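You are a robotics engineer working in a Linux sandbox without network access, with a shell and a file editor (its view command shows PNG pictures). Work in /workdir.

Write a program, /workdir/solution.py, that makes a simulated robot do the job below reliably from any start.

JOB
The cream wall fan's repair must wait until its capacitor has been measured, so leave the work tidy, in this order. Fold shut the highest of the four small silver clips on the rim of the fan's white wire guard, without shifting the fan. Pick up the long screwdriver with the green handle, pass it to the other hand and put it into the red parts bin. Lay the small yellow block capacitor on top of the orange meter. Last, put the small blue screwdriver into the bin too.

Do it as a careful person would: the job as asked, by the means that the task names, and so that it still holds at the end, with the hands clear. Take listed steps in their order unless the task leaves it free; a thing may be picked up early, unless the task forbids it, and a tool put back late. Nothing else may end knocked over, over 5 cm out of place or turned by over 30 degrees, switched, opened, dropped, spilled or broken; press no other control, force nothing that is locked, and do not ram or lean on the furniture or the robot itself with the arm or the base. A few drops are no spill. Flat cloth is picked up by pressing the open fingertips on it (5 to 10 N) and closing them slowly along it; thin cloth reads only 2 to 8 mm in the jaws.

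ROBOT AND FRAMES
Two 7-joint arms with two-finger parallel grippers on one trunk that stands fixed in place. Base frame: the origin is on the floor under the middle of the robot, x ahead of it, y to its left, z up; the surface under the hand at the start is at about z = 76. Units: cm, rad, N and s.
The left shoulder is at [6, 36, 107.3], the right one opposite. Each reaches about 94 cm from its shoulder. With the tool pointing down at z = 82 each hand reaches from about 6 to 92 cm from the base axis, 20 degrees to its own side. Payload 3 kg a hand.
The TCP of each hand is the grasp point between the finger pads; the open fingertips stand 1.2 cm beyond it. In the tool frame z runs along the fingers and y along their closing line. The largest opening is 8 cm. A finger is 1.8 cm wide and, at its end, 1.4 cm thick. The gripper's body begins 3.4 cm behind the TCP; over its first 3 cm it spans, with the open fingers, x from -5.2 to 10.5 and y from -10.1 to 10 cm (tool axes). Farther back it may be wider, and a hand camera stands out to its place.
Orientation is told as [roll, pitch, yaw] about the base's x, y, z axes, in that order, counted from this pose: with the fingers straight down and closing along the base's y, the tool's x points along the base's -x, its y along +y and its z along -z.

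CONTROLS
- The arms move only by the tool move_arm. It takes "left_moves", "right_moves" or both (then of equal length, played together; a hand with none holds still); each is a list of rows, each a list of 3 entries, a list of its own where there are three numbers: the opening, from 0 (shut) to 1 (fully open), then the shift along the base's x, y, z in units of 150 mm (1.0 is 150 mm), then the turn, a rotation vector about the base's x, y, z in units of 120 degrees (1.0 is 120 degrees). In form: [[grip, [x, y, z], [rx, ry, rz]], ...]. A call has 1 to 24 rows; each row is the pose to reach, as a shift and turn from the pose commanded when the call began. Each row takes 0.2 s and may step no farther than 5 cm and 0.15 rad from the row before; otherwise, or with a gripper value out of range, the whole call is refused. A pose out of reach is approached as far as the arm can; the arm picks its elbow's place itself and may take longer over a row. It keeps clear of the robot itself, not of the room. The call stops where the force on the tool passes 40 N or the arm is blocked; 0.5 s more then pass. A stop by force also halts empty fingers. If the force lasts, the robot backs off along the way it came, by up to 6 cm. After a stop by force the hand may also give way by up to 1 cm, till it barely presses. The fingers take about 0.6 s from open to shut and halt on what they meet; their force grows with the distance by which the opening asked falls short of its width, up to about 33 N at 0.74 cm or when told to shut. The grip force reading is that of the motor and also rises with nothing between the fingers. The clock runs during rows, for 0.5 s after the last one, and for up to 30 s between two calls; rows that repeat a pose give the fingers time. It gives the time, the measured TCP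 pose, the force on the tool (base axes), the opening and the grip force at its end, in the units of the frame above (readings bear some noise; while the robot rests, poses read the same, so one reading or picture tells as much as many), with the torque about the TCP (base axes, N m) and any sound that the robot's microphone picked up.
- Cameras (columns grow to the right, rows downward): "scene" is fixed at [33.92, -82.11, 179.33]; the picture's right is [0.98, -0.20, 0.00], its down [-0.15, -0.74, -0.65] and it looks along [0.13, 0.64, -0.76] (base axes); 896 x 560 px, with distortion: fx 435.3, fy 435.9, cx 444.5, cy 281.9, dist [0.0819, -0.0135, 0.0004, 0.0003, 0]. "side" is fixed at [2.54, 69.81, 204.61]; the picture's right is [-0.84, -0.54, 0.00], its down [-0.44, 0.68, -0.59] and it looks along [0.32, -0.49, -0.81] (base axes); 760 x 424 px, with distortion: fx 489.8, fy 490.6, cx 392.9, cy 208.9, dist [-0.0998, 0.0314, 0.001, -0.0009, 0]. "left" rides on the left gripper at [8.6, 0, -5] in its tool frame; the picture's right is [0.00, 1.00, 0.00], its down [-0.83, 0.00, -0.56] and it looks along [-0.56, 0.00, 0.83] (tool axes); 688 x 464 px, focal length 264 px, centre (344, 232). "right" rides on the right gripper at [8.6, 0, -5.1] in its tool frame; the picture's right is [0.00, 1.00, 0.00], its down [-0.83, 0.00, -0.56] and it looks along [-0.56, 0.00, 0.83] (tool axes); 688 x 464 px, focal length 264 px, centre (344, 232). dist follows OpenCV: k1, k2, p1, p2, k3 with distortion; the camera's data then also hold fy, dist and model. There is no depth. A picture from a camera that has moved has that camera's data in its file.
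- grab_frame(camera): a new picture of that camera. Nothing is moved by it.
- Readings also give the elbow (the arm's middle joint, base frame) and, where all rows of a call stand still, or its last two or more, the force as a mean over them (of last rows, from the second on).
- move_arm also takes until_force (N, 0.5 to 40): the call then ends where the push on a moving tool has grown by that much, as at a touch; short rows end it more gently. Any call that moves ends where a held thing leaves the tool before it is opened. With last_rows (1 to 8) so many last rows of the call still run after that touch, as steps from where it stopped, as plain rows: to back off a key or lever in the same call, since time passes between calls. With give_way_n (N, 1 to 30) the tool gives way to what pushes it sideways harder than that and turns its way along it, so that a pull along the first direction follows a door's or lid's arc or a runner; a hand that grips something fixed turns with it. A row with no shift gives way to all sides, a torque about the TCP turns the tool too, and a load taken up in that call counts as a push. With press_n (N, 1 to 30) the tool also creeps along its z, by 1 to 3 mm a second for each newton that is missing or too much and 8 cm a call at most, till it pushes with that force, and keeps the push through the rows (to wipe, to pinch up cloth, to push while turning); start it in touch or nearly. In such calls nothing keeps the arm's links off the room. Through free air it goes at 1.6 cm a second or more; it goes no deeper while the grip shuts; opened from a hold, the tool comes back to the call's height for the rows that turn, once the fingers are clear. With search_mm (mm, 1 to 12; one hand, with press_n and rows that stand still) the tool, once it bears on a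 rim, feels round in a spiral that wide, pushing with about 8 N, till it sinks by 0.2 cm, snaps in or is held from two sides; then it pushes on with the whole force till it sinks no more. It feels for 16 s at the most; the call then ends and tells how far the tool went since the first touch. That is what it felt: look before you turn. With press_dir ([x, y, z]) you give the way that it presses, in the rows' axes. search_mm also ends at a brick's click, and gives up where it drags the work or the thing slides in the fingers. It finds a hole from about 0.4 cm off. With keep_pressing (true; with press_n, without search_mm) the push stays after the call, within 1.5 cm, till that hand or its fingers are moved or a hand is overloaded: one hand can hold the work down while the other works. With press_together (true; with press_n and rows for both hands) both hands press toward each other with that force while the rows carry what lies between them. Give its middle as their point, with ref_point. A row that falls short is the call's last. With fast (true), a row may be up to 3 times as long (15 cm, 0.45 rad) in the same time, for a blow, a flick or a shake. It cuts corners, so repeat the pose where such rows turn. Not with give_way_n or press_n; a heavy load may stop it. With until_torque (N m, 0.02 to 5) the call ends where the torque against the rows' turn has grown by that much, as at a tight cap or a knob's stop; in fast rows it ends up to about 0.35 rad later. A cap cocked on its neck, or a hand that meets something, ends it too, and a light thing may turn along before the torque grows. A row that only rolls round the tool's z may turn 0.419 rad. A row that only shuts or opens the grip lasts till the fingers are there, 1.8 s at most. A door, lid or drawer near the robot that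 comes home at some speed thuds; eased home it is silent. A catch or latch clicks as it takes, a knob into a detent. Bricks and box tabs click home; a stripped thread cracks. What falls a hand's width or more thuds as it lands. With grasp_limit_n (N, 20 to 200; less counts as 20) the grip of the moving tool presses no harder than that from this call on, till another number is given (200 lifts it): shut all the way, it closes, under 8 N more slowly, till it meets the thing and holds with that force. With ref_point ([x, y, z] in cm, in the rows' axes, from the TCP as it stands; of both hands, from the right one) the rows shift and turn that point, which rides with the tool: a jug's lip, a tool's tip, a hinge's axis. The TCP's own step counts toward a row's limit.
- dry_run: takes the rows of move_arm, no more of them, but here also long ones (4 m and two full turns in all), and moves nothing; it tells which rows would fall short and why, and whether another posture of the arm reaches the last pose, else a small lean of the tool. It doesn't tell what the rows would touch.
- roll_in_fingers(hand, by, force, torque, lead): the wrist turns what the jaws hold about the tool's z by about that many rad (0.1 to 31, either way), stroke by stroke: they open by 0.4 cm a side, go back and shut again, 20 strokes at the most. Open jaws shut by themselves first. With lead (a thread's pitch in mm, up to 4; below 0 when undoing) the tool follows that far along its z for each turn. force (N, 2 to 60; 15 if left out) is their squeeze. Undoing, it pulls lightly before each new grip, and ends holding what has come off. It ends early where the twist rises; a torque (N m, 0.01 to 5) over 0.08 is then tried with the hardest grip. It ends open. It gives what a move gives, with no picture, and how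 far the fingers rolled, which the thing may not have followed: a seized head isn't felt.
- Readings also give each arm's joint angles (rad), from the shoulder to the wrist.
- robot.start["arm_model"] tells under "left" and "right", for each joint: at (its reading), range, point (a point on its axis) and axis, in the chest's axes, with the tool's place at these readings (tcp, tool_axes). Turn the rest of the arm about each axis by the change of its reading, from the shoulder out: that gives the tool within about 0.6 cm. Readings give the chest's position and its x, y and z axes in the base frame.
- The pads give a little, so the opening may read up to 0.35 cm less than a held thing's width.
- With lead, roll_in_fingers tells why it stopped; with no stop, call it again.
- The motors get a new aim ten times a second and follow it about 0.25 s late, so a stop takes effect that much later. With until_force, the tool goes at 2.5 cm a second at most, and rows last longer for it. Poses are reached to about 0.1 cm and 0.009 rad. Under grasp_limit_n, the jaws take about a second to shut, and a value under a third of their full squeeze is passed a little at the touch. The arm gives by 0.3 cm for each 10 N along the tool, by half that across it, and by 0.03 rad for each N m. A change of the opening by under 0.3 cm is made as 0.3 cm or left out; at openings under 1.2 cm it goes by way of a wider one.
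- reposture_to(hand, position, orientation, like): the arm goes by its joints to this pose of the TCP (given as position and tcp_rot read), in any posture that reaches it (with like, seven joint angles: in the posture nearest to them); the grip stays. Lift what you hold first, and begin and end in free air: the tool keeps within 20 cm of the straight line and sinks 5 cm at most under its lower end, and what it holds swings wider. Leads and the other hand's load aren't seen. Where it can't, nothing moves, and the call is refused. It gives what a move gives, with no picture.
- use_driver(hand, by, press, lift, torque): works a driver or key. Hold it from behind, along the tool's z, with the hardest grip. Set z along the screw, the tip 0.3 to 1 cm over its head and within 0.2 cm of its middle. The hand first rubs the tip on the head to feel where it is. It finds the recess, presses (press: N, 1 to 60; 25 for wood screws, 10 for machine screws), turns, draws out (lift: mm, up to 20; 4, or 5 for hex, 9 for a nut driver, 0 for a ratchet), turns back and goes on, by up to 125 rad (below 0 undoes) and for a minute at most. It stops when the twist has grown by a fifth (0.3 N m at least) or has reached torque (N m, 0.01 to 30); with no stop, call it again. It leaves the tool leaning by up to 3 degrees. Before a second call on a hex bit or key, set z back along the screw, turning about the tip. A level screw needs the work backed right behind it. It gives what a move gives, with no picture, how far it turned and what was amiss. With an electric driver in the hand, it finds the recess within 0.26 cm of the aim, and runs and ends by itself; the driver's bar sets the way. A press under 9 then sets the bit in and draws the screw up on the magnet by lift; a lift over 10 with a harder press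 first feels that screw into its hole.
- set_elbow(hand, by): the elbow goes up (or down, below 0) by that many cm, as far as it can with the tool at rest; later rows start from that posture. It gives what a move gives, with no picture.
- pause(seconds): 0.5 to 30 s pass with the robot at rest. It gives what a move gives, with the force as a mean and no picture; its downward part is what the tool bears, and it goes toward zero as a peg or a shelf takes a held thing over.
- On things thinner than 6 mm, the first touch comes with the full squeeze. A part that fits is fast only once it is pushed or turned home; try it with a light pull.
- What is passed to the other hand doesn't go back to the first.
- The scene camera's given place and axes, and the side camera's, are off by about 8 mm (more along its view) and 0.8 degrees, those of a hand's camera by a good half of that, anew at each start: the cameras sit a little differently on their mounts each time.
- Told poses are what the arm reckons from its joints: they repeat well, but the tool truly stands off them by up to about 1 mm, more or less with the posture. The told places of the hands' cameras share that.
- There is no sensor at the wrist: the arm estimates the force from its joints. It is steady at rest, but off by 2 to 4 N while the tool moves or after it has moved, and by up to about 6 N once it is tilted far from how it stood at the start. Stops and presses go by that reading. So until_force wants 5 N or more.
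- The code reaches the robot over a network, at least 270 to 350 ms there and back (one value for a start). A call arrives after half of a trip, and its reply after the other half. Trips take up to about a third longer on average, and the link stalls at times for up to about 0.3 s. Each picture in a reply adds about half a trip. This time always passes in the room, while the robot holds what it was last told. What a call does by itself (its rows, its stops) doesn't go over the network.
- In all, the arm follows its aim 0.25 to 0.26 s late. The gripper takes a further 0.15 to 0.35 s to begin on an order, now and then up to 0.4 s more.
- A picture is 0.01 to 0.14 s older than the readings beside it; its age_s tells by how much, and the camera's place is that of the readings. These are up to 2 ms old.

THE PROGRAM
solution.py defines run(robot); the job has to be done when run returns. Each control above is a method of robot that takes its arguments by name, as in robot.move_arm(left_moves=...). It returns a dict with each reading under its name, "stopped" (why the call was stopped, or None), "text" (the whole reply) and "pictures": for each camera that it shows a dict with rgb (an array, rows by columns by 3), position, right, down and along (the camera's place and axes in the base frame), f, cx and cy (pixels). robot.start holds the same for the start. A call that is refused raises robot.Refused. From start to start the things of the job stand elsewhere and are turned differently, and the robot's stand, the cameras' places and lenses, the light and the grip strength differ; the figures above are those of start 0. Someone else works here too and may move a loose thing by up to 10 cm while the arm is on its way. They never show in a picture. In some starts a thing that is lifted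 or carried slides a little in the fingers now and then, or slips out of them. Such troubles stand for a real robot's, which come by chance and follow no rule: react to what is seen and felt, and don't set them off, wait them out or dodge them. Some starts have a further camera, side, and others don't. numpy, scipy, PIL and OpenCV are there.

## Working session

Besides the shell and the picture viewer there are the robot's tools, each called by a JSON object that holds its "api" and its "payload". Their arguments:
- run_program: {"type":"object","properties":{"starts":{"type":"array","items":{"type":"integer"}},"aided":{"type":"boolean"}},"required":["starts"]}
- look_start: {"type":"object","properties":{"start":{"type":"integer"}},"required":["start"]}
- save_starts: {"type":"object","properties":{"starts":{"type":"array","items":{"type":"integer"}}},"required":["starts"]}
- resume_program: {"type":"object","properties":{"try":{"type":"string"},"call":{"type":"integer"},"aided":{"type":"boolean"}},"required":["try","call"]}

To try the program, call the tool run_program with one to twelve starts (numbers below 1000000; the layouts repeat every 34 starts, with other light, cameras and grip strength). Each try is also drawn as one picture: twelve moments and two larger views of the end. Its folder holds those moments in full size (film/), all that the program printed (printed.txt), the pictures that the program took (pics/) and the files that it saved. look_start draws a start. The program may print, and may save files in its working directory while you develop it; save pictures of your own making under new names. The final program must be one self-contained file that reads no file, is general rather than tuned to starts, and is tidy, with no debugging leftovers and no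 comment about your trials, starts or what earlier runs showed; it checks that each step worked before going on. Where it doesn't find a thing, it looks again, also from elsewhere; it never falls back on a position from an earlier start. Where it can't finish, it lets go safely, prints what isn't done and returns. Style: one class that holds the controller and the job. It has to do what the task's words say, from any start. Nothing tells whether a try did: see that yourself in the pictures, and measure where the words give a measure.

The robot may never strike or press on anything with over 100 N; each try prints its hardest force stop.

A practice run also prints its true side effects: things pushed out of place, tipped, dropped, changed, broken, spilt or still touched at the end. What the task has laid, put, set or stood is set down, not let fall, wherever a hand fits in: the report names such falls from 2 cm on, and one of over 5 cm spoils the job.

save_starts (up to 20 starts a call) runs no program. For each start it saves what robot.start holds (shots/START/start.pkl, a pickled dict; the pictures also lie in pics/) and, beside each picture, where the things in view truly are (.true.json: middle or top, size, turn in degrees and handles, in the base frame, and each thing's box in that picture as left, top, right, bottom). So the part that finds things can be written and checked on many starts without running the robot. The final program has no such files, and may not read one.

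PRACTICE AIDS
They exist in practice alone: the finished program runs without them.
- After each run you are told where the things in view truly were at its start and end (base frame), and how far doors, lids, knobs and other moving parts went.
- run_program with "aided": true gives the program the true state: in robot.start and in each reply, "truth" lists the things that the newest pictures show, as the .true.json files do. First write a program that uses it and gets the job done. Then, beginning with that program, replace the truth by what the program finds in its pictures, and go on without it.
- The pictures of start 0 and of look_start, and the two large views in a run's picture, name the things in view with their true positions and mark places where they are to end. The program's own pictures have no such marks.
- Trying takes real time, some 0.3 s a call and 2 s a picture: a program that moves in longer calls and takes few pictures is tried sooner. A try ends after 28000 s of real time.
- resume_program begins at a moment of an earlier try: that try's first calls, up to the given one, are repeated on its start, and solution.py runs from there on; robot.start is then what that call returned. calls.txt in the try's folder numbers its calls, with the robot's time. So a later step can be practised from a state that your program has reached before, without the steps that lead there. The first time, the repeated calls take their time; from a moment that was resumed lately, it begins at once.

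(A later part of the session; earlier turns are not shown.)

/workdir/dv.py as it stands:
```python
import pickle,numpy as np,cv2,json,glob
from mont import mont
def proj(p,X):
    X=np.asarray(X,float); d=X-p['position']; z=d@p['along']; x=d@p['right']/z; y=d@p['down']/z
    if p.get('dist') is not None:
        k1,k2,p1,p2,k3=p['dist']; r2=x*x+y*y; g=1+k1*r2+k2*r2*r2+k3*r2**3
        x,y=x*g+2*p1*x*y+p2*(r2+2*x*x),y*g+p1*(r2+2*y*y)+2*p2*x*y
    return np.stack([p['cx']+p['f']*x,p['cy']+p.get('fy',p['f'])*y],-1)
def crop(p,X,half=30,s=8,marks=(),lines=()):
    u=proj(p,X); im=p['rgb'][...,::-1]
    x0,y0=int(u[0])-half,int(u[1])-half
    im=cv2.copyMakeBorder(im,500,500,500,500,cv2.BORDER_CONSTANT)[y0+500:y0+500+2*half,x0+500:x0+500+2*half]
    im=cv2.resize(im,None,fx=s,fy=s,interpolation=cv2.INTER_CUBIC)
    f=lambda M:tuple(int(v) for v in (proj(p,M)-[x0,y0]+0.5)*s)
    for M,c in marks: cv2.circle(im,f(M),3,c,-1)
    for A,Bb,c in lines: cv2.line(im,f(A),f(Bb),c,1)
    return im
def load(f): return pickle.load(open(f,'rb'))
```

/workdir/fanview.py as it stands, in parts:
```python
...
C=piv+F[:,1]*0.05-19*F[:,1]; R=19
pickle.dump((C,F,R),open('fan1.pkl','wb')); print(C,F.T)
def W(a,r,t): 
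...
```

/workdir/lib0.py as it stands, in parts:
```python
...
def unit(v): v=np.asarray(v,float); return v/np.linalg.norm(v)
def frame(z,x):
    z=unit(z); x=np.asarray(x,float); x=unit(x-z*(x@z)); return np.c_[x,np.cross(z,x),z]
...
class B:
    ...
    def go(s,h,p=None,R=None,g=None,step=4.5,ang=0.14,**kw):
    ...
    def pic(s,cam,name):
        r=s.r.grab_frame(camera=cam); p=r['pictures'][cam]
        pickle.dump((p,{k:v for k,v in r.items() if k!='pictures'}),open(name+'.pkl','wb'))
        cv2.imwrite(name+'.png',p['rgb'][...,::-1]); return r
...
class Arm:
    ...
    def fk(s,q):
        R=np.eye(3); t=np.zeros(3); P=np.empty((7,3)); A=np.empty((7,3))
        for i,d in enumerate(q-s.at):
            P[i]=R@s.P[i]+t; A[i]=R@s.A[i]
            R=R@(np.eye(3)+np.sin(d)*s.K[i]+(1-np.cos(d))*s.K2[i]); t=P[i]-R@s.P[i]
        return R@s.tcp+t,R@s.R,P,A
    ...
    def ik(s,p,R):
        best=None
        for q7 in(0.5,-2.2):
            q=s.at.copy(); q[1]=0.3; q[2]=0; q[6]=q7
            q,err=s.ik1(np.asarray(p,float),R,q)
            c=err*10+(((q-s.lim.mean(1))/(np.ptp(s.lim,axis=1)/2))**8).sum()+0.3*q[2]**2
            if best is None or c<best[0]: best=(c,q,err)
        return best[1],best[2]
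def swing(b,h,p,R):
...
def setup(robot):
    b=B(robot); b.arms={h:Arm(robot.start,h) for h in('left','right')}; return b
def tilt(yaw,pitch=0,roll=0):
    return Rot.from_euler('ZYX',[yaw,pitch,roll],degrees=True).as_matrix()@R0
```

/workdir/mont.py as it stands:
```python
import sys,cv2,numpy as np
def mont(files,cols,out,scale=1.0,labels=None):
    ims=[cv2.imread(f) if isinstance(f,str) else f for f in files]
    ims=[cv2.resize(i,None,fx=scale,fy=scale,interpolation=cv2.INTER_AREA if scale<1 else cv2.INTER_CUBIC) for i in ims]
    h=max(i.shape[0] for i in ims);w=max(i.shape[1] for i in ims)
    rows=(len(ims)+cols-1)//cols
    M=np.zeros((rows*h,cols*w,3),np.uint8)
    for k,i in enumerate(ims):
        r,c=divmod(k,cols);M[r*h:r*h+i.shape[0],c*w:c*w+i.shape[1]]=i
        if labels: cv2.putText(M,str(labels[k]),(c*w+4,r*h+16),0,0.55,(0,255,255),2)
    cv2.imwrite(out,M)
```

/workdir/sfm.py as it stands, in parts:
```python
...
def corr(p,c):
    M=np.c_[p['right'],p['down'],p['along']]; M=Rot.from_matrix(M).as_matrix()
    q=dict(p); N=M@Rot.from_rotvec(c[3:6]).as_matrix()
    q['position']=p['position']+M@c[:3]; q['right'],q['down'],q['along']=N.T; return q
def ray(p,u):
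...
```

View /workdir/v/a.png

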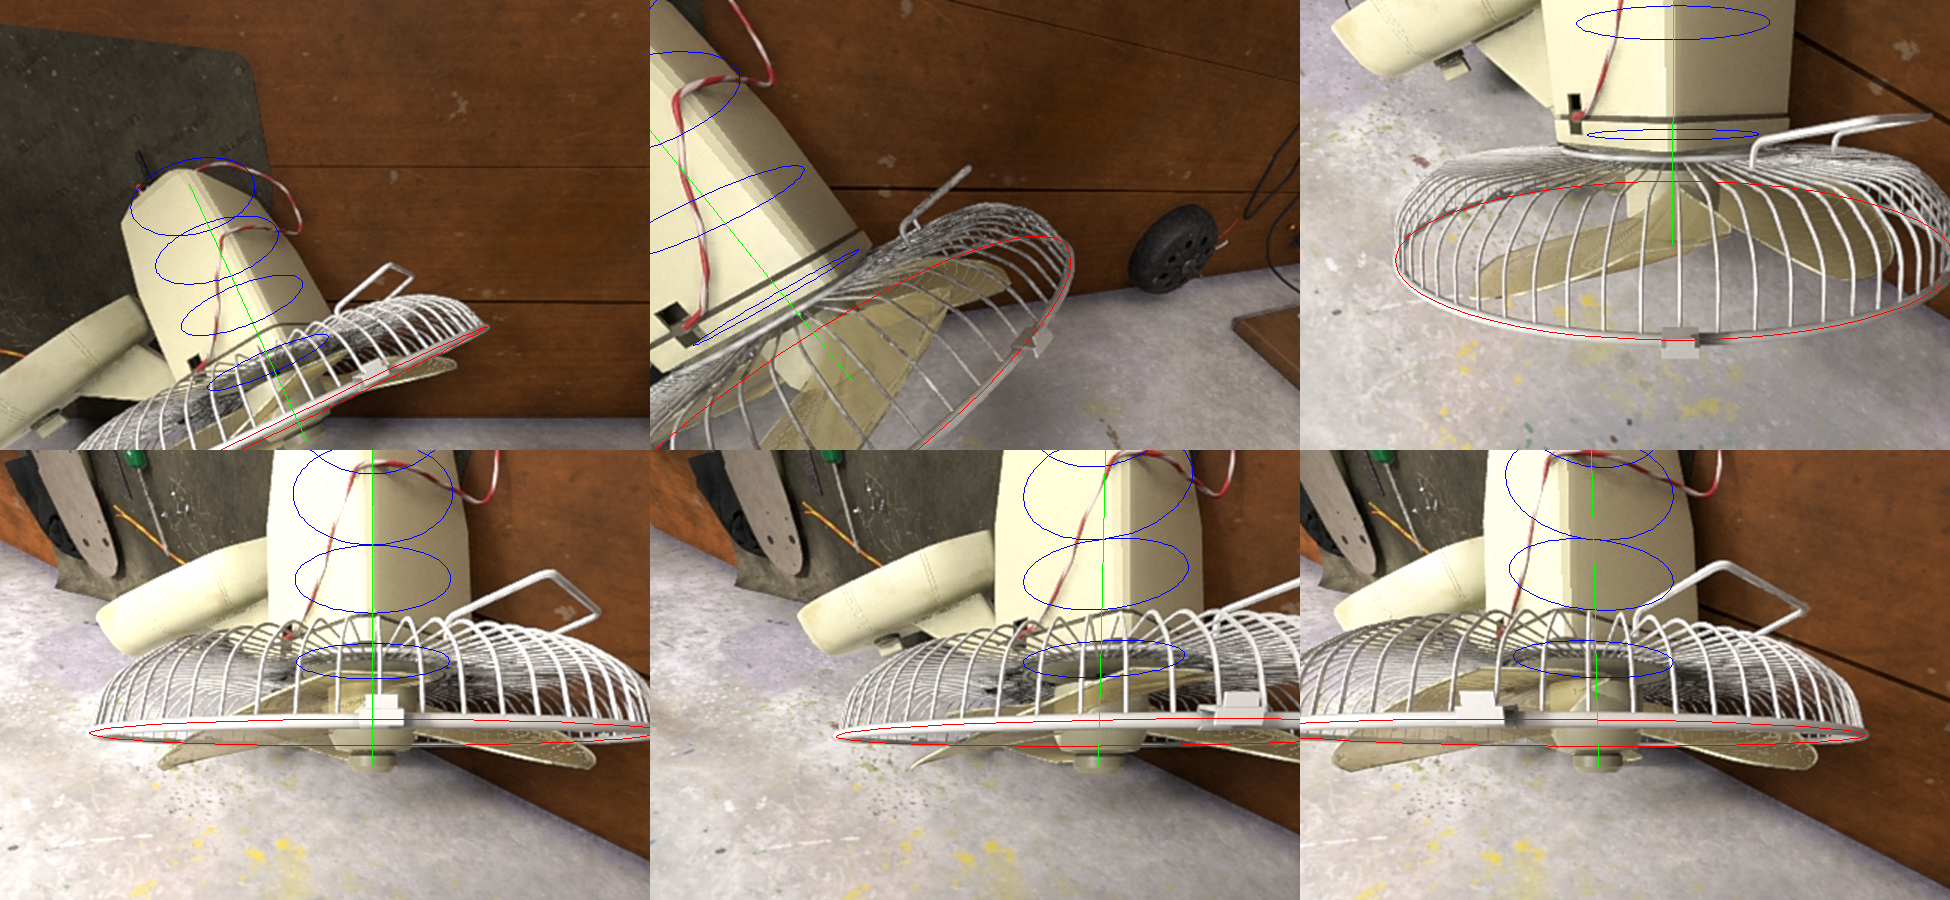

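```bash
cd /workdir; cat lib0.py > solution.py; cat >> solution.py <<'E'
def truth(r,key):
    for t in r.get('truth') or []:
        if key in t['name']: return t
def run(robot):
    b=setup(robot)
    piv=np.array(truth(robot.start,'upper loop')['pivot'])
    ax=unit([0.742,0.433,0.512]); rad=unit([-0.661,0.3456,0.666]); tan=np.cross(ax,rad)
    R=frame(-rad,-ax)
    swing(b,'right',[35,-55,118],tilt(0))
    def tip(a,r): return piv+ax*(a-0.9)+rad*(r+1.2)
    b.go('left',g=0)
    swing(b,'left',tip(-6,8),R)
    b.go('left',tip(-1.8,3),R); b.pic('left','a0')
    b.go('left',tip(-1.8,0.65),R,step=0.6); b.pic('left','a1')
    for a in(-1.0,-0.6,-0.2,0.2,0.5):
        r=b.go('left',tip(a,0.65),R,step=0.15); print('   ',a,truth(r,'upper loop')['now'],[l for l in r['text'].split('\n') if 'sound' in l or 'hear' in l])
    b.go('left',tip(0.0,0.8),R,step=0.3)
    b.go('left',tip(0.0,2),R,step=0.6); r=b.pic('left','a2'); print(truth(r,'upper loop'))
    b.go('left',tip(1.5,2),R,step=0.6)
    for h in(1.4,1.2,1.1,1.0,0.9,0.8,0.7):
        r=b.go('left',tip(1.5,h),R,step=0.15); print('   ',h,truth(r,'upper loop')['now'],[l for l in r['text'].split('\n') if 'sound' in l or 'hear' in l])
    b.go('left',tip(1.5,4),R,step=0.6,g=0)
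    b.go('left',g=1)
    def T(beta):
        b_=np.radians(beta); return frame(-rad*np.cos(b_)+ax*np.sin(b_),-ax)
    for k,(R,off) in enumerate([(T(0),[0,0,8]),(T(0),[2,0,4]),(T(-25),[6,0,6]),(T(-25),[6,6,5]),(T(0),[0,-8,4]),(T(25),[-3,0,4])]):
        b.go('left',piv+ax*off[0]+tan*off[1]+rad*off[2],R); b.pic('left',f'clip{k}')
E
```

```text
(no output)
```

{"api": "run_program", "payload": {"starts": [0], "aided": true}}

```text
start 0: the program ran to its end; ended at 51 s after 37 calls; force stops 0; side effects: none; picture: runs/006_start0/film.png
truly, at the start (base frame, cm): upper loop-side guard clip middle [78.3, 22.6, 106.0], turned to 80.0 degrees (shut 0.0, open 80.0); green screwdriver middle [83.2, -30.3, 77.4], turned 11.0 degrees; odds bin middle [35.5, -23.6, 82.2], turned -90.0 degrees; old capacitor middle [45.2, 2.3, 76.9], turned 146.0 degrees; capacitor meter middle [30.5, 23.3, 78.3], turned -54.0 degrees; small blue screwdriver middle [47.1, -53.8, 76.8], turned 56.0 degrees
truly, at the end (base frame, cm): upper loop-side guard clip middle [79.3, 22.9, 106.3], turned to -0.0 degrees (shut 0.0, open 80.0); green screwdriver middle [83.2, -30.3, 77.4], turned 11.0 degrees; odds bin middle [35.5, -23.6, 82.2], turned -90.0 degrees; old capacitor middle [45.2, 2.3, 76.9], turned 146.0 degrees; capacitor meter middle [30.5, 23.3, 78.3], turned -54.0 degrees; small blue screwdriver middle [47.1, -53.8, 76.8], turned 56.0 degrees; fan rotor middle [90.9, 15.5, 92.5], turned to -0.0 degrees (shut 0.0, open 360.0); fan head middle [82.0, 9.6, 86.1], turned to 0.2 degrees (shut 0.0, open 35.0); red motor lead middle [75.5, 10.3, 83.2]; fan tilt joint middle [91.3, 5.3, 89.1], turned to -0.0 degrees (shut 0.0, open 25.0); lower loop-side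 guard clip middle [89.2, 32.2, 82.1], turned to 80.0 degrees (shut 0.0, open 80.0); upper neck-side guard clip middle [99.8, -1.9, 95.5], turned to 80.0 degrees (shut 0.0, open 80.0); taped splice middle [71.4, -0.7, 76.5], turned -90.0 degrees; yellow swing lead middle [79.7, -2.7, 77.3]; wall fan middle [94.7, -8.0, 87.8], turned -59.0 degrees; twisted wires in the base middle [89.2, -9.6, 82.7]
truly, parts that move: upper loop-side guard clip turns from 0 (shut) to 80 (open) degrees: 80 at the start, -0 to 80 on the way, -0 at the end; fan rotor turns from 0 (shut) to 360 (open) degrees: -0 at the start, -0 to -0 on the way, -0 at the end; fan head turns from 0 (shut) to 35 (open) degrees: 0.1 at the start, 0.1 to 0.2 on the way, 0.2 at the end; fan tilt joint turns from 0 (shut) to 25 (open) degrees: -0 at the start, -0 to -0 on the way, -0 at the end; fan speed knob turns from 0 (shut) to 135 (open) degrees: 0 at the start, 0 to 0 on the way, 0 at the end; lower loop-side guard clip turns from 0 (shut) to 80 (open) degrees: 80 at the start, 80 to 80 on the way, 80 at the end; upper neck-side guard clip turns from 0 (shut) to 80 (open) degrees: 80 at the start, 80 to 80 on the way, 80 at the end
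[ 76.7  22.5 106.2] err [-0.    0.02 -0.06] 0.01 F [-2.5, 0.0, 0.2] w 0.0 None t 15.1
    -0.6 73.6 []
go left [ 77.   22.7 106.4] err [0.02 0.04 0.06] 0.006 F [-2.7, 0.8, 0.3] w 0.0 None t 16.6
    -0.2 52.1 []
go left [ 77.3  22.8 106.6] err [ 0.03 -0.04  0.05] 0.005 F [-2.3, 0.6, 0.1] w 0.0 None t 18.0
    0.2 30.4 []
go left [ 77.5  23.  106.7] err [ 0.01 -0.07 -0.11] 0.007 F [-2.2, 0.2, 0.0] w 0.0 None t 19.3
    0.5 0.1 ['heard: click']
go left [ 77.   22.8 106.6] err [0.02 0.11 0.05] 0.005 F [-1.2, 0.9, 0.9] w 0.0 None t 20.6
go left [ 76.2  23.2 107.4] err [-0.01 -0.11  0.02] 0.005 F [-1.2, -0.9, -0.7] w 0.0 None t 21.8
{'name': 'upper loop-side guard clip', 'centre': [79.3, 22.9, 106.3], 'handles': [[79.4, 23.1, 106.6]], 'moves': 'turns', 'axis': [0.11, -0.83, 0.54], 'pivot': [79.0, 22.5, 105.7], 'now': 0.1, 'shut_open': [0.0, 80.0]}
go left [ 77.3  23.9 108.1] err [-0.04  0.1   0.03] 0.008 F [-1.3, -1.0, -0.3] w 0.0 None t 23.8
go left [ 77.7  23.7 107.7] err [ 0.03 -0.02 -0.06] 0.005 F [-0.8, 0.2, 0.4] w 0.0 None t 25.6
    1.4 0.1 []
go left [ 77.9  23.6 107.6] err [-0.06 -0.01 -0.02] 0.006 F [-1.1, 0.2, -0.2] w 0.0 None t 26.7
    1.2 0.1 []
go left [ 77.9  23.6 107.5] err [ 0.05 -0.02  0.  ] 0.006 F [-0.9, 0.2, 0.1] w 0.0 None t 27.7
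    1.1 0.1 []
go left [ 78.   23.5 107.5] err [-0.02  0.04  0.06] 0.005 F [-1.3, 0.1, 0.1] w 0.0 None t 28.8
    1.0 0.1 []
go left [ 78.1  23.5 107.4] err [0.   0.01 0.04] 0.005 F [-1.0, -0.3, 0.4] w 0.0 None t 30.1
    0.9 0.1 []
go left [ 78.1  23.5 107.3] err [-0.04  0.02  0.06] 0.007 F [-1.4, 0.0, 2.3] w 0.0 None t 31.2
    0.8 -0.0 []
go left [ 78.2  23.4 107.3] err [-0.11  0.01  0.14] 0.006 F [-6.8, 1.3, 4.4] w 0.0 None t 32.4
    0.7 -0.0 []
go left [ 76.   24.6 109.5] err [ 0.15 -0.02 -0.33] 0.009 F [-2.7, -0.8, -3.5] w 0.0 None t 34.5
go left [ 76.2  24.5 109.1] err [ 0.01 -0.01  0.02] 0.001 F [-2.8, -0.8, -3.3] w 7.96 None t 36.3
go left [ 73.7  25.3 111. ] err [ 0.09 -0.03 -0.1 ] 0.004 F [-2.3, -0.9, 0.6] w 7.96 None t 37.4
go left [ 77.8  24.7 109.4] err [-0.18  0.04  0.24] 0.009 F [-2.3, 0.6, -0.3] w 7.96 None t 39.7
go left [ 79.5  27.2 112.8] err [ 0.06 -0.01  0.05] 0.011 F [-1.8, 0.3, -1.8] w 7.96 None t 41.9
go left [ 80.8  21.8 115.4] err [ 0.1   0.05 -0.21] 0.005 F [-1.1, -0.7, -0.5] w 7.96 None t 44.5
go left [ 75.5  30.5 104. ] err [-0.12 -0.03  0.08] 0.011 F [-2.1, -0.2, 0.3] w 7.96 None t 46.7
go left [ 74.1  22.6 106.8] err [ 0.04  0.13 -0.04] 0.007 F [-0.5, 0.3, 1.3] w 7.96 None t 50.0
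```

```bash
cd /workdir; cat lib0.py > solution.py; cat >> solution.py <<'E'
def truth(r,key):
    for t in r.get('truth') or []:
        if key in t['name']: return t
def snd(r): print('   ',[l for l in r['text'].split('\n') if 'hear' in l], r['right_finger_force'], r['right_moment'])
def run(robot):
    b=setup(robot); h='right'
    swing(b,'left',[35,55,118],tilt(0))
    g=np.array([83.2,-30.3,77.4]); d=np.array([np.cos(np.radians(11)),np.sin(np.radians(11)),0])
    R=tilt(191,30); print(R[:,2]); P=g-d*5.5+[0,0,0.4]
    swing(b,h,P+[-10,0,28],R); b.go(h,P+[0,0,9],R,g=0.7); b.pic(h,'g0'); b.go(h,P,R,step=2); b.pic(h,'g1'); snd(b.go(h,g=0)); snd(b.go(h,P+[-5,0,12],R)); b.pic(h,'g2')
    b.go(h,P+[-15,0,25],R)
    R=tilt(180,30); swing(b,h,[40,-23.6,100],R); b.pic(h,'g3'); print(truth(b.pic('scene','g3s'),'green')); b.go(h,[32,-23.6,100],R); b.go(h,[32,-23.6,87.6],R,step=2); snd(b.go(h,g=0.5)); b.go(h,[32,-23.6,105],R); b.pic(h,'g4')
    g=np.array([47.1,-53.8,76.8]); d=np.array([np.cos(np.radians(56)),np.sin(np.radians(56)),0])
    R=tilt(56); P=g-d*2.2+[0,0,0.6]
    swing(b,h,P+[0,0,28],R); b.go(h,P+[0,0,9],R,g=0.6); b.pic(h,'b0'); b.go(h,P,R,step=2); b.pic(h,'b1'); snd(b.go(h,g=0)); snd(b.go(h,P+[0,0,22],R)); b.pic(h,'b2')
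    R=tilt(0); b.go(h,[35,-26,99],R); b.go(h,[35,-26,85.8],R,step=2); snd(b.go(h,g=0.4)); b.go(h,[35,-24,105],R); b.pic(h,'b3')
E
```

```text
(no output)
```

{"api": "run_program", "payload": {"starts": [0], "aided": true}}

```text
start 0: the program ran to its end; ended at 51 s after 31 calls; force stops 0; side effects: green screwdriver was dropped, not set down; blue screwdriver was dragged, not carried; green screwdriver was let fall 15 cm into its place; picture: runs/007_start0/film.png
truly, at the start (base frame, cm): upper loop-side guard clip middle [78.3, 22.6, 106.0], turned to 80.0 degrees (shut 0.0, open 80.0); green screwdriver middle [83.2, -30.3, 77.4], turned 11.0 degrees; odds bin middle [35.5, -23.6, 82.2], turned -90.0 degrees; old capacitor middle [45.2, 2.3, 76.9], turned 146.0 degrees; capacitor meter middle [30.5, 23.3, 78.3], turned -54.0 degrees; small blue screwdriver middle [47.1, -53.8, 76.8], turned 56.0 degrees
truly, at the end (base frame, cm): upper loop-side guard clip middle [78.3, 22.6, 106.0], turned to 80.0 degrees (shut 0.0, open 80.0); green screwdriver middle [43.9, -23.9, 84.7], turned 0.0 degrees; odds bin middle [35.5, -23.6, 82.2], turned -90.0 degrees; old capacitor middle [45.2, 2.3, 76.9], turned 146.0 degrees; capacitor meter middle [30.5, 23.3, 78.3], turned -54.0 degrees; small blue screwdriver middle [46.0, -46.9, 76.8], turned 60.0 degrees; new black capacitor middle [50.0, -5.4, 76.9], turned -90.0 degrees
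truly, parts that move: upper loop-side guard clip turns from 0 (shut) to 80 (open) degrees: 80 at the start, 80 to 80 on the way, 80 at the end; fan speed knob turns from 0 (shut) to 135 (open) degrees: 0 at the start, 0 to 0 on the way, 0 at the end; pliers handle turns from 0 (shut) to 32 (open) degrees: 0.2 at the start, 0.2 to 0.2 on the way, 0.2 at the end
swing left [ 35  55 118] ikerr 0.0 err [ 0.06 -0.05  0.04] 0.004 dq [ 0.03  0.   -0.02 -0.   -0.01 -0.    0.02] None 2.9
[ 0.49081359  0.0954045  -0.8660254 ]
swing right [ 67.8 -31.3 105.8] ikerr 0.0 err [ 0.01 -0.   -0.03] 0.004 dq [ 0.16 -0.   -0.16 -0.    0.01  0.   -0.01] None 8.9
go right [ 77.8 -31.3  86.8] err [-0.05  0.07  0.01] 0.004 F [1.8, -0.3, 2.6] w 5.62 None t 10.7
go right [ 77.8 -31.3  77.8] err [ 0.05 -0.1  -0.  ] 0.003 F [3.1, -0.1, 2.6] w 5.62 None t 13.2
go right [ 77.8 -31.4  77.8] err [ 0.   -0.01  0.03] 0.002 F [3.2, 0.7, 3.0] w 2.34 None t 15.7
    [] 33.2 [0.1, 0.69, 0.0]
go right [ 72.8 -31.3  89.8] err [-0.05  0.03 -0.06] 0.006 F [2.3, 1.4, 3.0] w 2.34 None t 17.5
    [] 33.5 [-0.03, 0.63, 0.11]
go right [ 62.8 -31.3 102.8] err [0.05 0.04 0.08] 0.007 F [2.4, 0.2, 1.1] w 2.34 None t 19.9
swing right [ 40.  -23.6 100. ] ikerr 0.0 err [-0.03  0.02  0.03] 0.003 dq [-0. -0.  0.  0.  0. -0.  0.] None 23.2
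{'name': 'green screwdriver', 'centre': [45.4, -23.6, 99.5], 'size': [18.8, 2.4, 2.4], 'yaw': 0.0, 'tilt': 0, 'foot_top_z': [98.3, 100.7]}
go right [ 32.  -23.6 100. ] err [ 5.27 -0.04 -0.08] 0.003 F [3.3, 0.5, 1.5] w 2.34 None t 25.7
go right [ 32.  -23.6  87.6] err [ 5.24  0.   12.34] 0.003 F [2.8, 0.6, 1.1] w 2.34 None t 26.7
go right [ 37.2 -23.6  99.9] err [0.01 0.   0.  ] 0.0 F [2.8, 0.6, 1.9] w 3.94 None t 28.2
    ['heard: thud'] 0.1 [0.0, 0.52, 0.03]
go right [ 32.  -23.6 105. ] err [ 5.24  0.   -5.06] 0.003 F [2.9, 0.6, 1.9] w 3.94 None t 29.2
swing right [ 45.9 -55.6 105.4] ikerr 0.0 err [ 0.02 -0.03  0.03] 0.006 dq [ 0.03  0.   -0.03 -0.   -0.01  0.    0.01] None 33.2
go right [ 45.9 -55.6  86.4] err [-0.1   0.06 -0.03] 0.008 F [2.3, 2.2, 0.7] w 4.76 None t 35.1
go right [ 45.9 -55.6  77.4] err [ 0.1  -0.02 -0.03] 0.004 F [2.2, 2.2, 1.7] w 4.76 None t 37.5
go right [ 46.  -55.6  77.4] err [-0.01 -0.01  0.01] 0.0 F [2.2, 1.7, 1.3] w 0.0 None t 39.9
    [] 25.8 [-0.01, 0.32, -0.05]
go right [ 45.9 -55.6  99.4] err [-0.03  0.04 -0.03] 0.004 F [1.6, -0.4, 0.8] w 0.0 None t 41.8
    [] 25.9 [0.31, 0.14, 0.04]
go right [ 35 -26  99] err [ 0.   -0.09  0.04] 0.009 F [1.6, 1.0, -0.2] w 0.0 None t 44.8
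go right [ 35.  -26.   85.8] err [-0.04  0.08  0.03] 0.009 F [1.0, 1.3, 1.7] w 0.0 None t 47.0
go right [ 35.  -25.9  85.8] err [ 0.02 -0.01  0.01] 0.002 F [1.1, 1.4, 1.1] w 3.2 None t 48.4
    [] 0.0 [0.0, 0.3, 0.07]
go right [ 35 -24 105] err [ 0.02 -0.04 -0.09] 0.005 F [2.6, 1.8, 1.2] w 3.2 None t 50.3
```

```bash
cd /workdir; python3 -c "
from dv import *
d='runs/007_start0/'
mont([d+n+'.png' for n in ['g0','g1','g2','b0','b1','b3']],3,'v/a.png',0.9)
for n in ['g2','g3','g3s','g4','b0','b1']:
    p,r=load(d+n+'.pkl'); print(n,[(t['name'],t['centre']) for t in r['truth'] if 'blue' in t['name']])
"
```

```text
g2 [('small blue screwdriver', [47.1, -53.8, 76.8])]
g3 [('small blue screwdriver', [47.1, -53.8, 76.8])]
g3s [('small blue screwdriver', [47.1, -53.8, 76.8])]
g4 [('small blue screwdriver', [47.1, -53.8, 76.8])]
b0 [('small blue screwdriver', [47.1, -53.8, 76.8])]
b1 [('small blue screwdriver', [46.0, -46.9, 76.8])]
```

View /workdir/v/a.png

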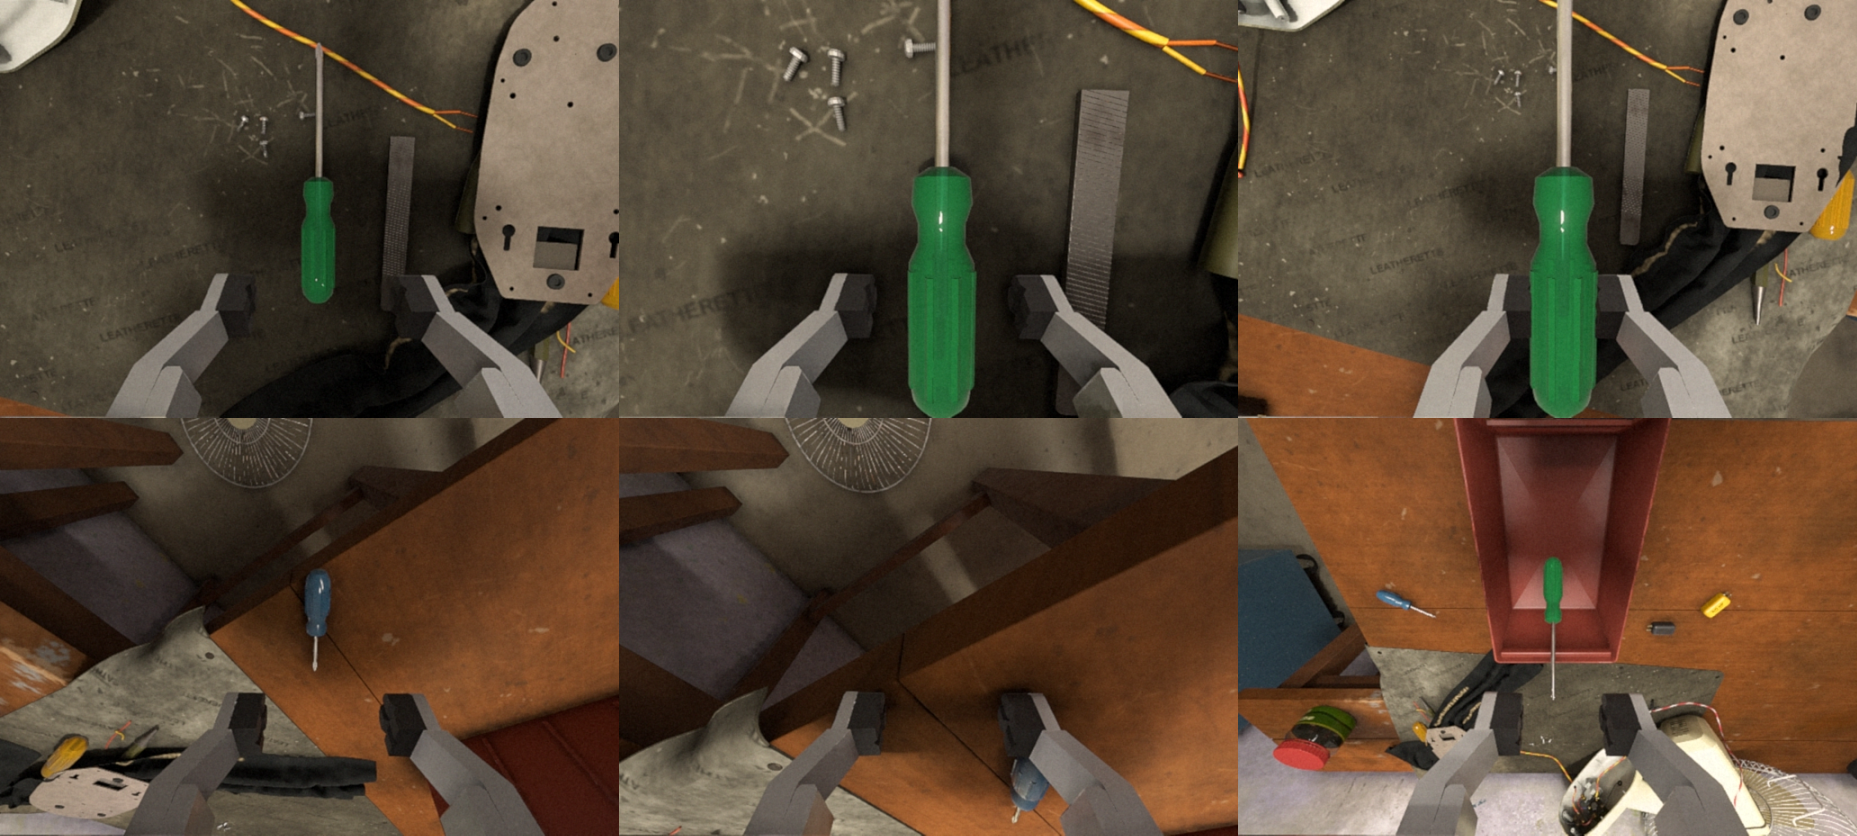

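```bash
cd /workdir; cat > t1.py <<'E'
from sfm import *
st=load('shots/0/start.pkl'); A=Arm(st,'right')
for x in(45,40,37.3,32):
    q,e=A.ik([x,-23.6,100],tilt(180,30)); t,Q,P,_=A.fk(q); print(x,np.round(q,2),round(e,2),np.round(P[3],1),np.round(P[5],1))
c=load('cal0.pkl')
ims=[]
p=corr(load('runs/003_start0/bin0.pkl')[0],c['right'])
views=[p,corr(load('runs/004_start0/h1.pkl')[0],c['left']),corr(load('runs/004_start0/shut.pkl')[0],c['right']),corr(load('runs/004_start0/green.pkl')[0],c['right'])]
def box(x0,x1,w,z): return np.array([[x0,-w,z],[x1,-w,z],[x1,w,z],[x0,w,z],[x0,-w,z]])+[35.5,-23.6,76]
for p in views:
    u=proj(p,np.r_[box(-12,12,8,0),box(-12,12,8,13)]); x0,y0=np.maximum(u.min(0),0).astype(int); x1,y1=np.minimum(u.max(0),[688,464]).astype(int)
    s=min(850/(x1-x0),700/(y1-y0))
    im=cv2.resize(p['rgb'][y0:y1,x0:x1,::-1],None,fx=s,fy=s,interpolation=cv2.INTER_CUBIC); im=(255*(im/255.)**0.7).astype('u1')
    for X,col in((box(-11.75,11.75,7.5,12.5),(0,255,0)),(box(-11.75,11.75,7.5,0),(255,255,0)),(box(-11.75,-11.75,7.5,6.5),(0,255,255))):
        cv2.polylines(im,[((proj(p,X)-[x0,y0]+.5)*s).astype('i4')],False,col,1)
    ims.append(im)
mont(ims,2,'v/a.png')
E
python3 t1.py
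```

```text
45 [ 0.37 -0.46 -0.15  2.89 -0.77  0.26 -2.21] 0.0 [  0.3 -39.6 139.3] [ 30.1 -30.7 115.3]
40 [ 0.6  -0.67 -0.35  3.   -0.96  0.43 -2.06] 0.0 [ -3.7 -46.1 136.8] [ 26.1 -31.4 115.9]
37.3 [ 0.71 -0.83 -0.44  3.02 -1.03  0.56 -2.  ] 4.47 [ -5.6 -50.6 134.1] [ 24.8 -31.8 117.8]
32 [ 0.93 -1.31 -0.59  3.02 -1.11  1.   -1.95] 16.83 [ -7.5 -61.8 122.1] [ 21.3 -35.2 122.9]
```

View /workdir/v/a.png

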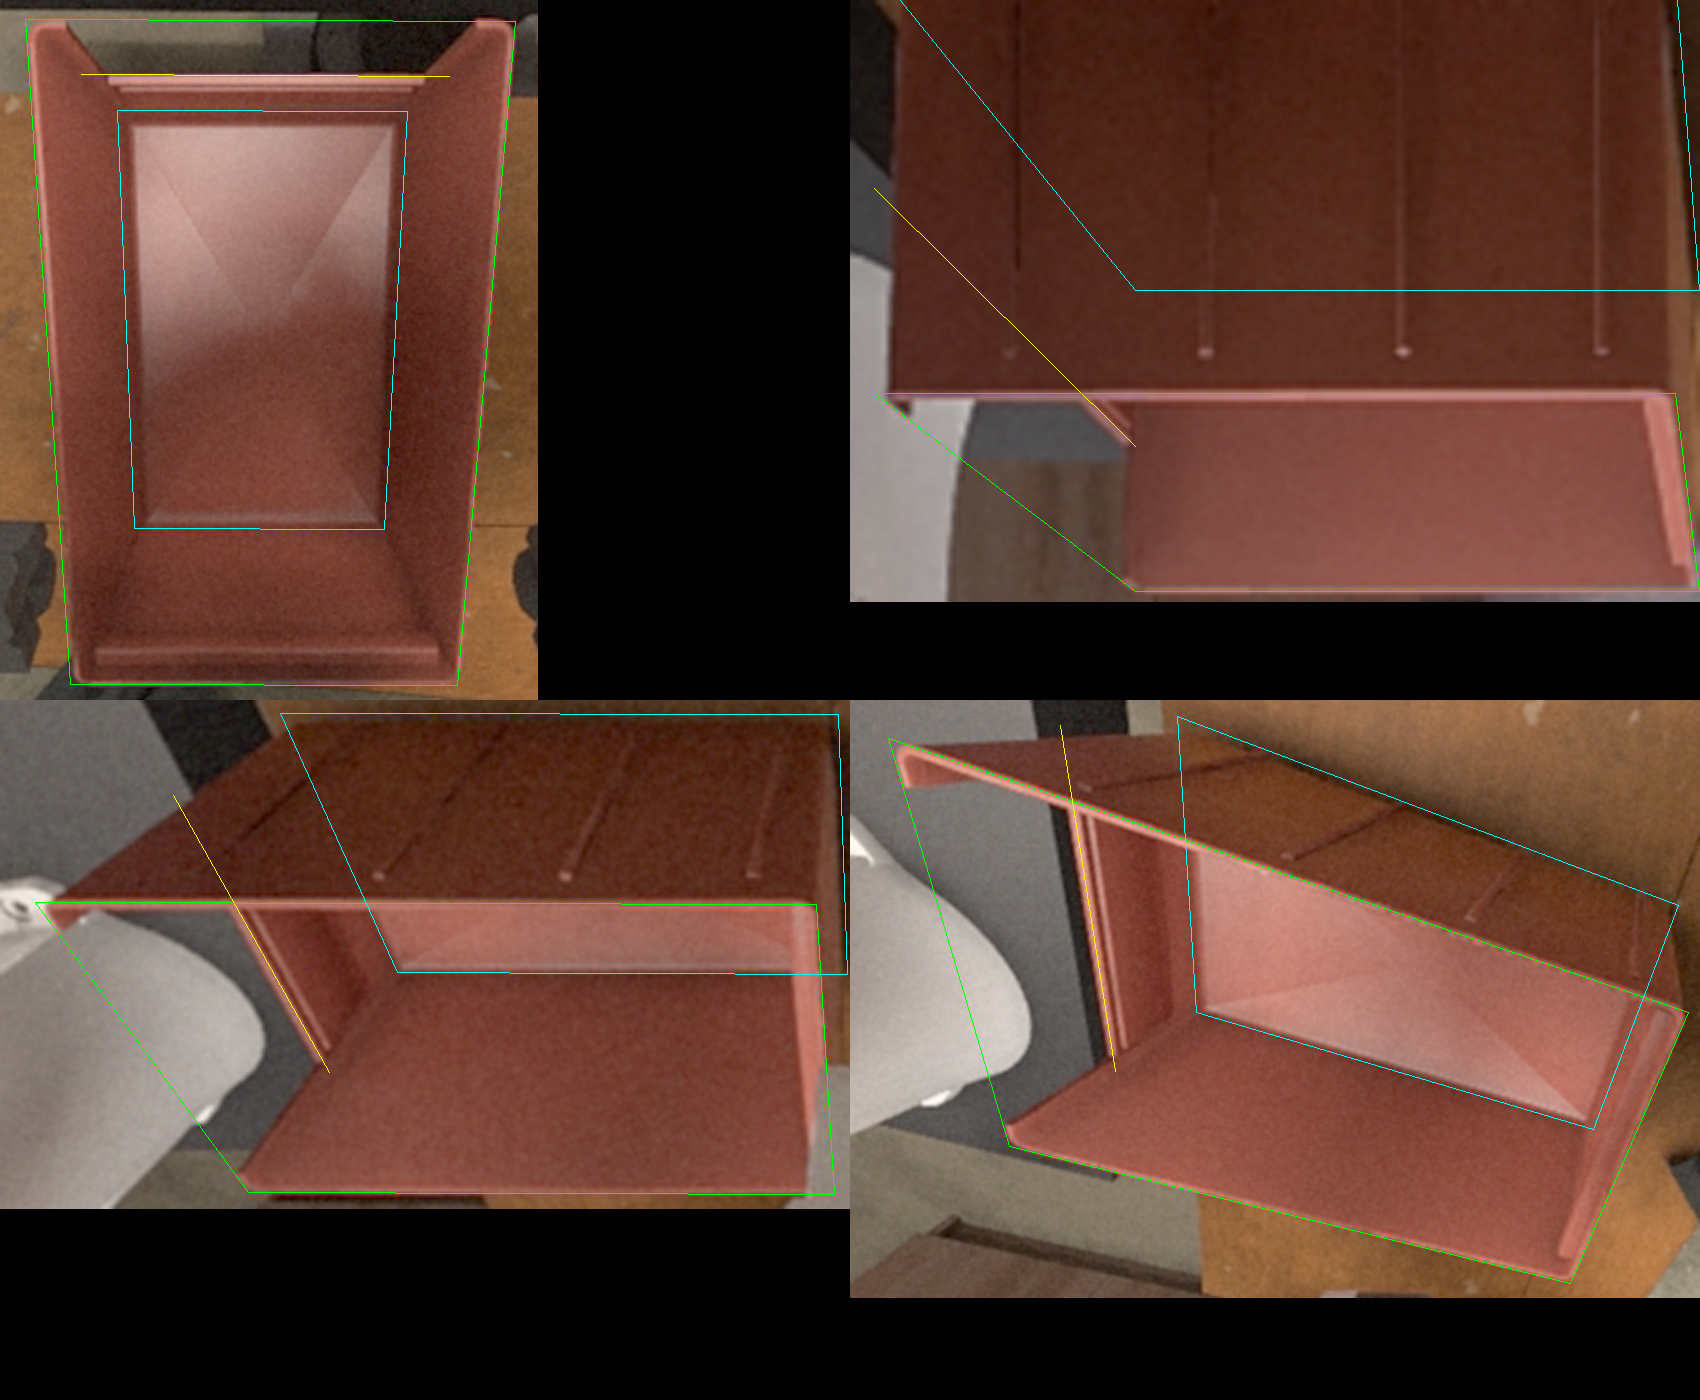

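```bash
cd /workdir; cat > tr.py <<'E'
import json,glob,numpy as np
def truths(s):
    T={}
    for f in glob.glob(f'shots/{s}/pics/*.true.json'):
        for t in json.load(open(f))['things']: T[t['name']]=t
    return T
E
cat > t2.py <<'E'
from tr import *
from sfm import *
def loc(b,X):
    a=np.radians(b['yaw']); d=np.array(X[:2])-b['centre'][:2]; return np.array([d@[np.cos(a),np.sin(a)],d@[-np.sin(a),np.cos(a)]])
for s in range(34):
    T=truths(s); o=[]
    for n in('small blue screwdriver','old capacitor'):
        for bn,h in(('odds bin',[7.5,11.75]),('capacitor meter',[5,9])):
            l=loc(T[bn],T[n]['centre']); d=np.linalg.norm(np.maximum(np.abs(l)-h,0))
            if d<(12 if 'bin' in bn else 8): o.append(f"{n[:7]}-{bn[:4]} d={d:.1f} at {np.round(l,1)} rel yaw {(T[n]['yaw']-T[bn]['yaw'])%180:.0f}")
    print(s,'; '.join(o))
c=load('cal0.pkl')['right']
ims=[]
for n,X,a,L in(('g0',[83.2,-30.3,77.4],11,10),('b0',[47.1,-53.8,76.8],56,5)):
    p=corr(load(f'runs/007_start0/{n}.pkl')[0],c); d=np.array([np.cos(np.radians(a)),np.sin(np.radians(a)),0]); e=np.cross([0,0,1],d)
    s=800/L; u,v=np.meshgrid((np.arange(1600)-800)/s,(np.arange(300)-150)/s)
    U=proj(p,np.array(X)+u[...,None]*d+v[...,None]*e).astype('f4'); im=cv2.remap(p['rgb'][...,::-1].copy(),U[...,0],U[...,1],cv2.INTER_CUBIC)
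    for k in range(-L,L+1): cv2.line(im,(int(800+k*s),0),(int(800+k*s),20),(255,255,255)); cv2.putText(im,str(k),(int(800+k*s),35),0,0.5,(255,255,255))
    ims.append(im)
mont(ims,1,'v/a.png')
E
python3 t2.py
```

```text
0 
1 old cap-odds d=11.8 at [-0.5 23.6] rel yaw 164
2 old cap-odds d=5.1 at [-12.4  12.8] rel yaw 77
3 small b-odds d=8.8 at [ -4.1 -20.6] rel yaw 157; old cap-odds d=11.1 at [ 0.5 22.8] rel yaw 20; old cap-capa d=4.9 at [-9.9  6.5] rel yaw 119
4 small b-odds d=9.4 at [16.9  1.6] rel yaw 20; old cap-odds d=11.2 at [11.  22.3] rel yaw 15
5 small b-odds d=9.2 at [-15.5 -16.3] rel yaw 63; old cap-odds d=12.0 at [19.2 14.3] rel yaw 13
6 old cap-odds d=8.8 at [-16.3   4.3] rel yaw 126
7 
8 old cap-capa d=5.6 at [-10.6  -2.2] rel yaw 125
9 small b-odds d=11.4 at [18.9  6.2] rel yaw 45; old cap-odds d=7.7 at [ 6.4 19.4] rel yaw 115
10 small b-odds d=11.6 at [19.1 -8.7] rel yaw 97; old cap-odds d=5.3 at [-9.4 16.7] rel yaw 73
11 old cap-odds d=10.4 at [17.9  2.8] rel yaw 45
12 old cap-odds d=7.5 at [-15.   -2.7] rel yaw 123
13 
14 small b-odds d=11.6 at [ 19.1 -11.1] rel yaw 179
15 small b-odds d=5.3 at [-12.8  -5.1] rel yaw 123
16 small b-odds d=8.6 at [-12.   19.1] rel yaw 43; old cap-odds d=4.3 at [ -2.4 -16.1] rel yaw 111
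17 old cap-odds d=11.8 at [ -5.5 -23.6] rel yaw 133
18 small b-odds d=11.6 at [ 2.2 23.3] rel yaw 94; old cap-odds d=5.0 at [  8.6 -16.6] rel yaw 11
19 small b-odds d=7.9 at [ -1.5 -19.6] rel yaw 43; old cap-odds d=2.8 at [10.3  6.3] rel yaw 74
20 
21 
22 small b-odds d=11.8 at [-13.9  21.7] rel yaw 80; old cap-odds d=6.0 at [13.5 -8.8] rel yaw 48
23 
24 
25 small b-odds d=11.9 at [  7.1 -23.6] rel yaw 43
26 old cap-capa d=3.6 at [  7.1 -11.9] rel yaw 54
27 old cap-odds d=7.2 at [ 14.6 -12.9] rel yaw 130
28 old cap-odds d=8.5 at [  2.  -20.2] rel yaw 124
29 
30 old cap-odds d=5.8 at [12.7 14.3] rel yaw 135
31 
32 old cap-odds d=10.4 at [17.9  0.2] rel yaw 16
33 small b-odds d=11.8 at [ 1.3 23.5] rel yaw 104; old cap-odds d=11.2 at [ -0.4 -23. ] rel yaw 80
```

View /workdir/v/a.png

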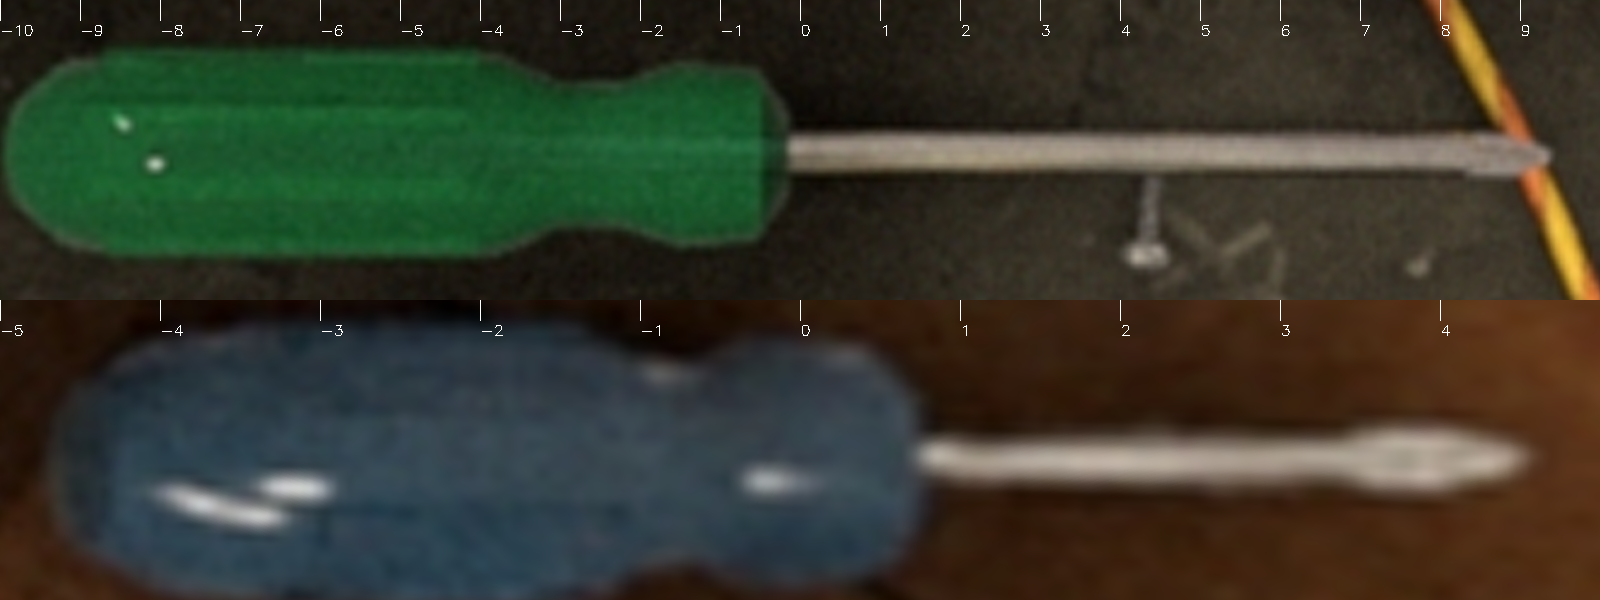

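```bash
cd /workdir; df -h . | tail -1; cat > t3.py <<'E'
from sfm import *
c=load('cal0.pkl')
a=np.radians(-54); ex=np.array([np.cos(a),np.sin(a),0]); ey=np.array([-np.sin(a),np.cos(a),0]); C=np.array([30.5,23.3,0])
ims=[]
for f,z in(('runs/004_start0/meter.pkl',79.8),('runs/005_start0/cal_left1.pkl',79.8),('runs/005_start0/cal_left4.pkl',79.8),('runs/005_start0/cal_left6.pkl',79.8),('runs/005_start0/cal_right6.pkl',79.8),('runs/005_start0/cal_right7.pkl',79.8)):
    p=corr(load(f)[0],c['right' if 'right' in f else 'left']); s=28; u,v=np.meshgrid((np.arange(620)-310)/s,(np.arange(380)-190)/s)
    U=proj(p,C+[0,0,z]+u[...,None]*ey+v[...,None]*ex).astype('f4'); im=cv2.remap(p['rgb'][...,::-1].copy(),U[...,0],U[...,1],cv2.INTER_CUBIC)
    for k in range(-10,11): cv2.line(im,(int(310+k*s),0),(int(310+k*s),15),(255,255,255)); cv2.putText(im,str(k),(int(305+k*s),28),0,0.35,(255,255,255))
    cv2.rectangle(im,(310-9*s,190-5*s),(310+9*s,190+5*s),(0,255,0)); d=p['position']-C-[0,0,z]; print(np.round([d@ey,d@ex,d[2]],1))
    ims.append(im)
mont(ims,3,'v/a.png')
C,F,R=load('fan1.pkl')
S=[((-7.5,0,0),7.5),((-12,0,0),7.5),((-17,0,0),7),((-21.5,0,0),5.5)]
ims=[]
for f,h in(('runs/003_start0/clip0.pkl','left'),('runs/007_start0/g3.pkl','right'),('shots/0/start.pkl','right'),('shots/0/start.pkl','left')):
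    p=load(f); p=p['pictures'][h] if 'shots' in f else p[0]; p=corr(p,c[h]); im=p['rgb'][...,::-1].copy()
    for X,r in S+[(((np.array(X)-C)@F),5.5) for X in([88,-9,81.5],[93,-12,85],[98,-15,89],[88,-8,88],[94,-11,93])]:
        X=C+F@X; u=proj(p,X); cv2.circle(im,tuple(u.astype(int)),int(r*p['f']/((X-p['position'])@p['along'])),(0,0,255))
    ims.append(im)
mont(ims,2,'v/b.png',1.2)
E
python3 t3.py
```

```text
/dev/vda        252G  1.8G   80G   3% /
[-0.2  0.3 21.8]
[29.9 -4.7 25.9]
[29.9 -5.2 23.8]
[30.3 -5.3 23.9]
[ 5.3 25.5 24. ]
[11.7 35.  21.8]
```

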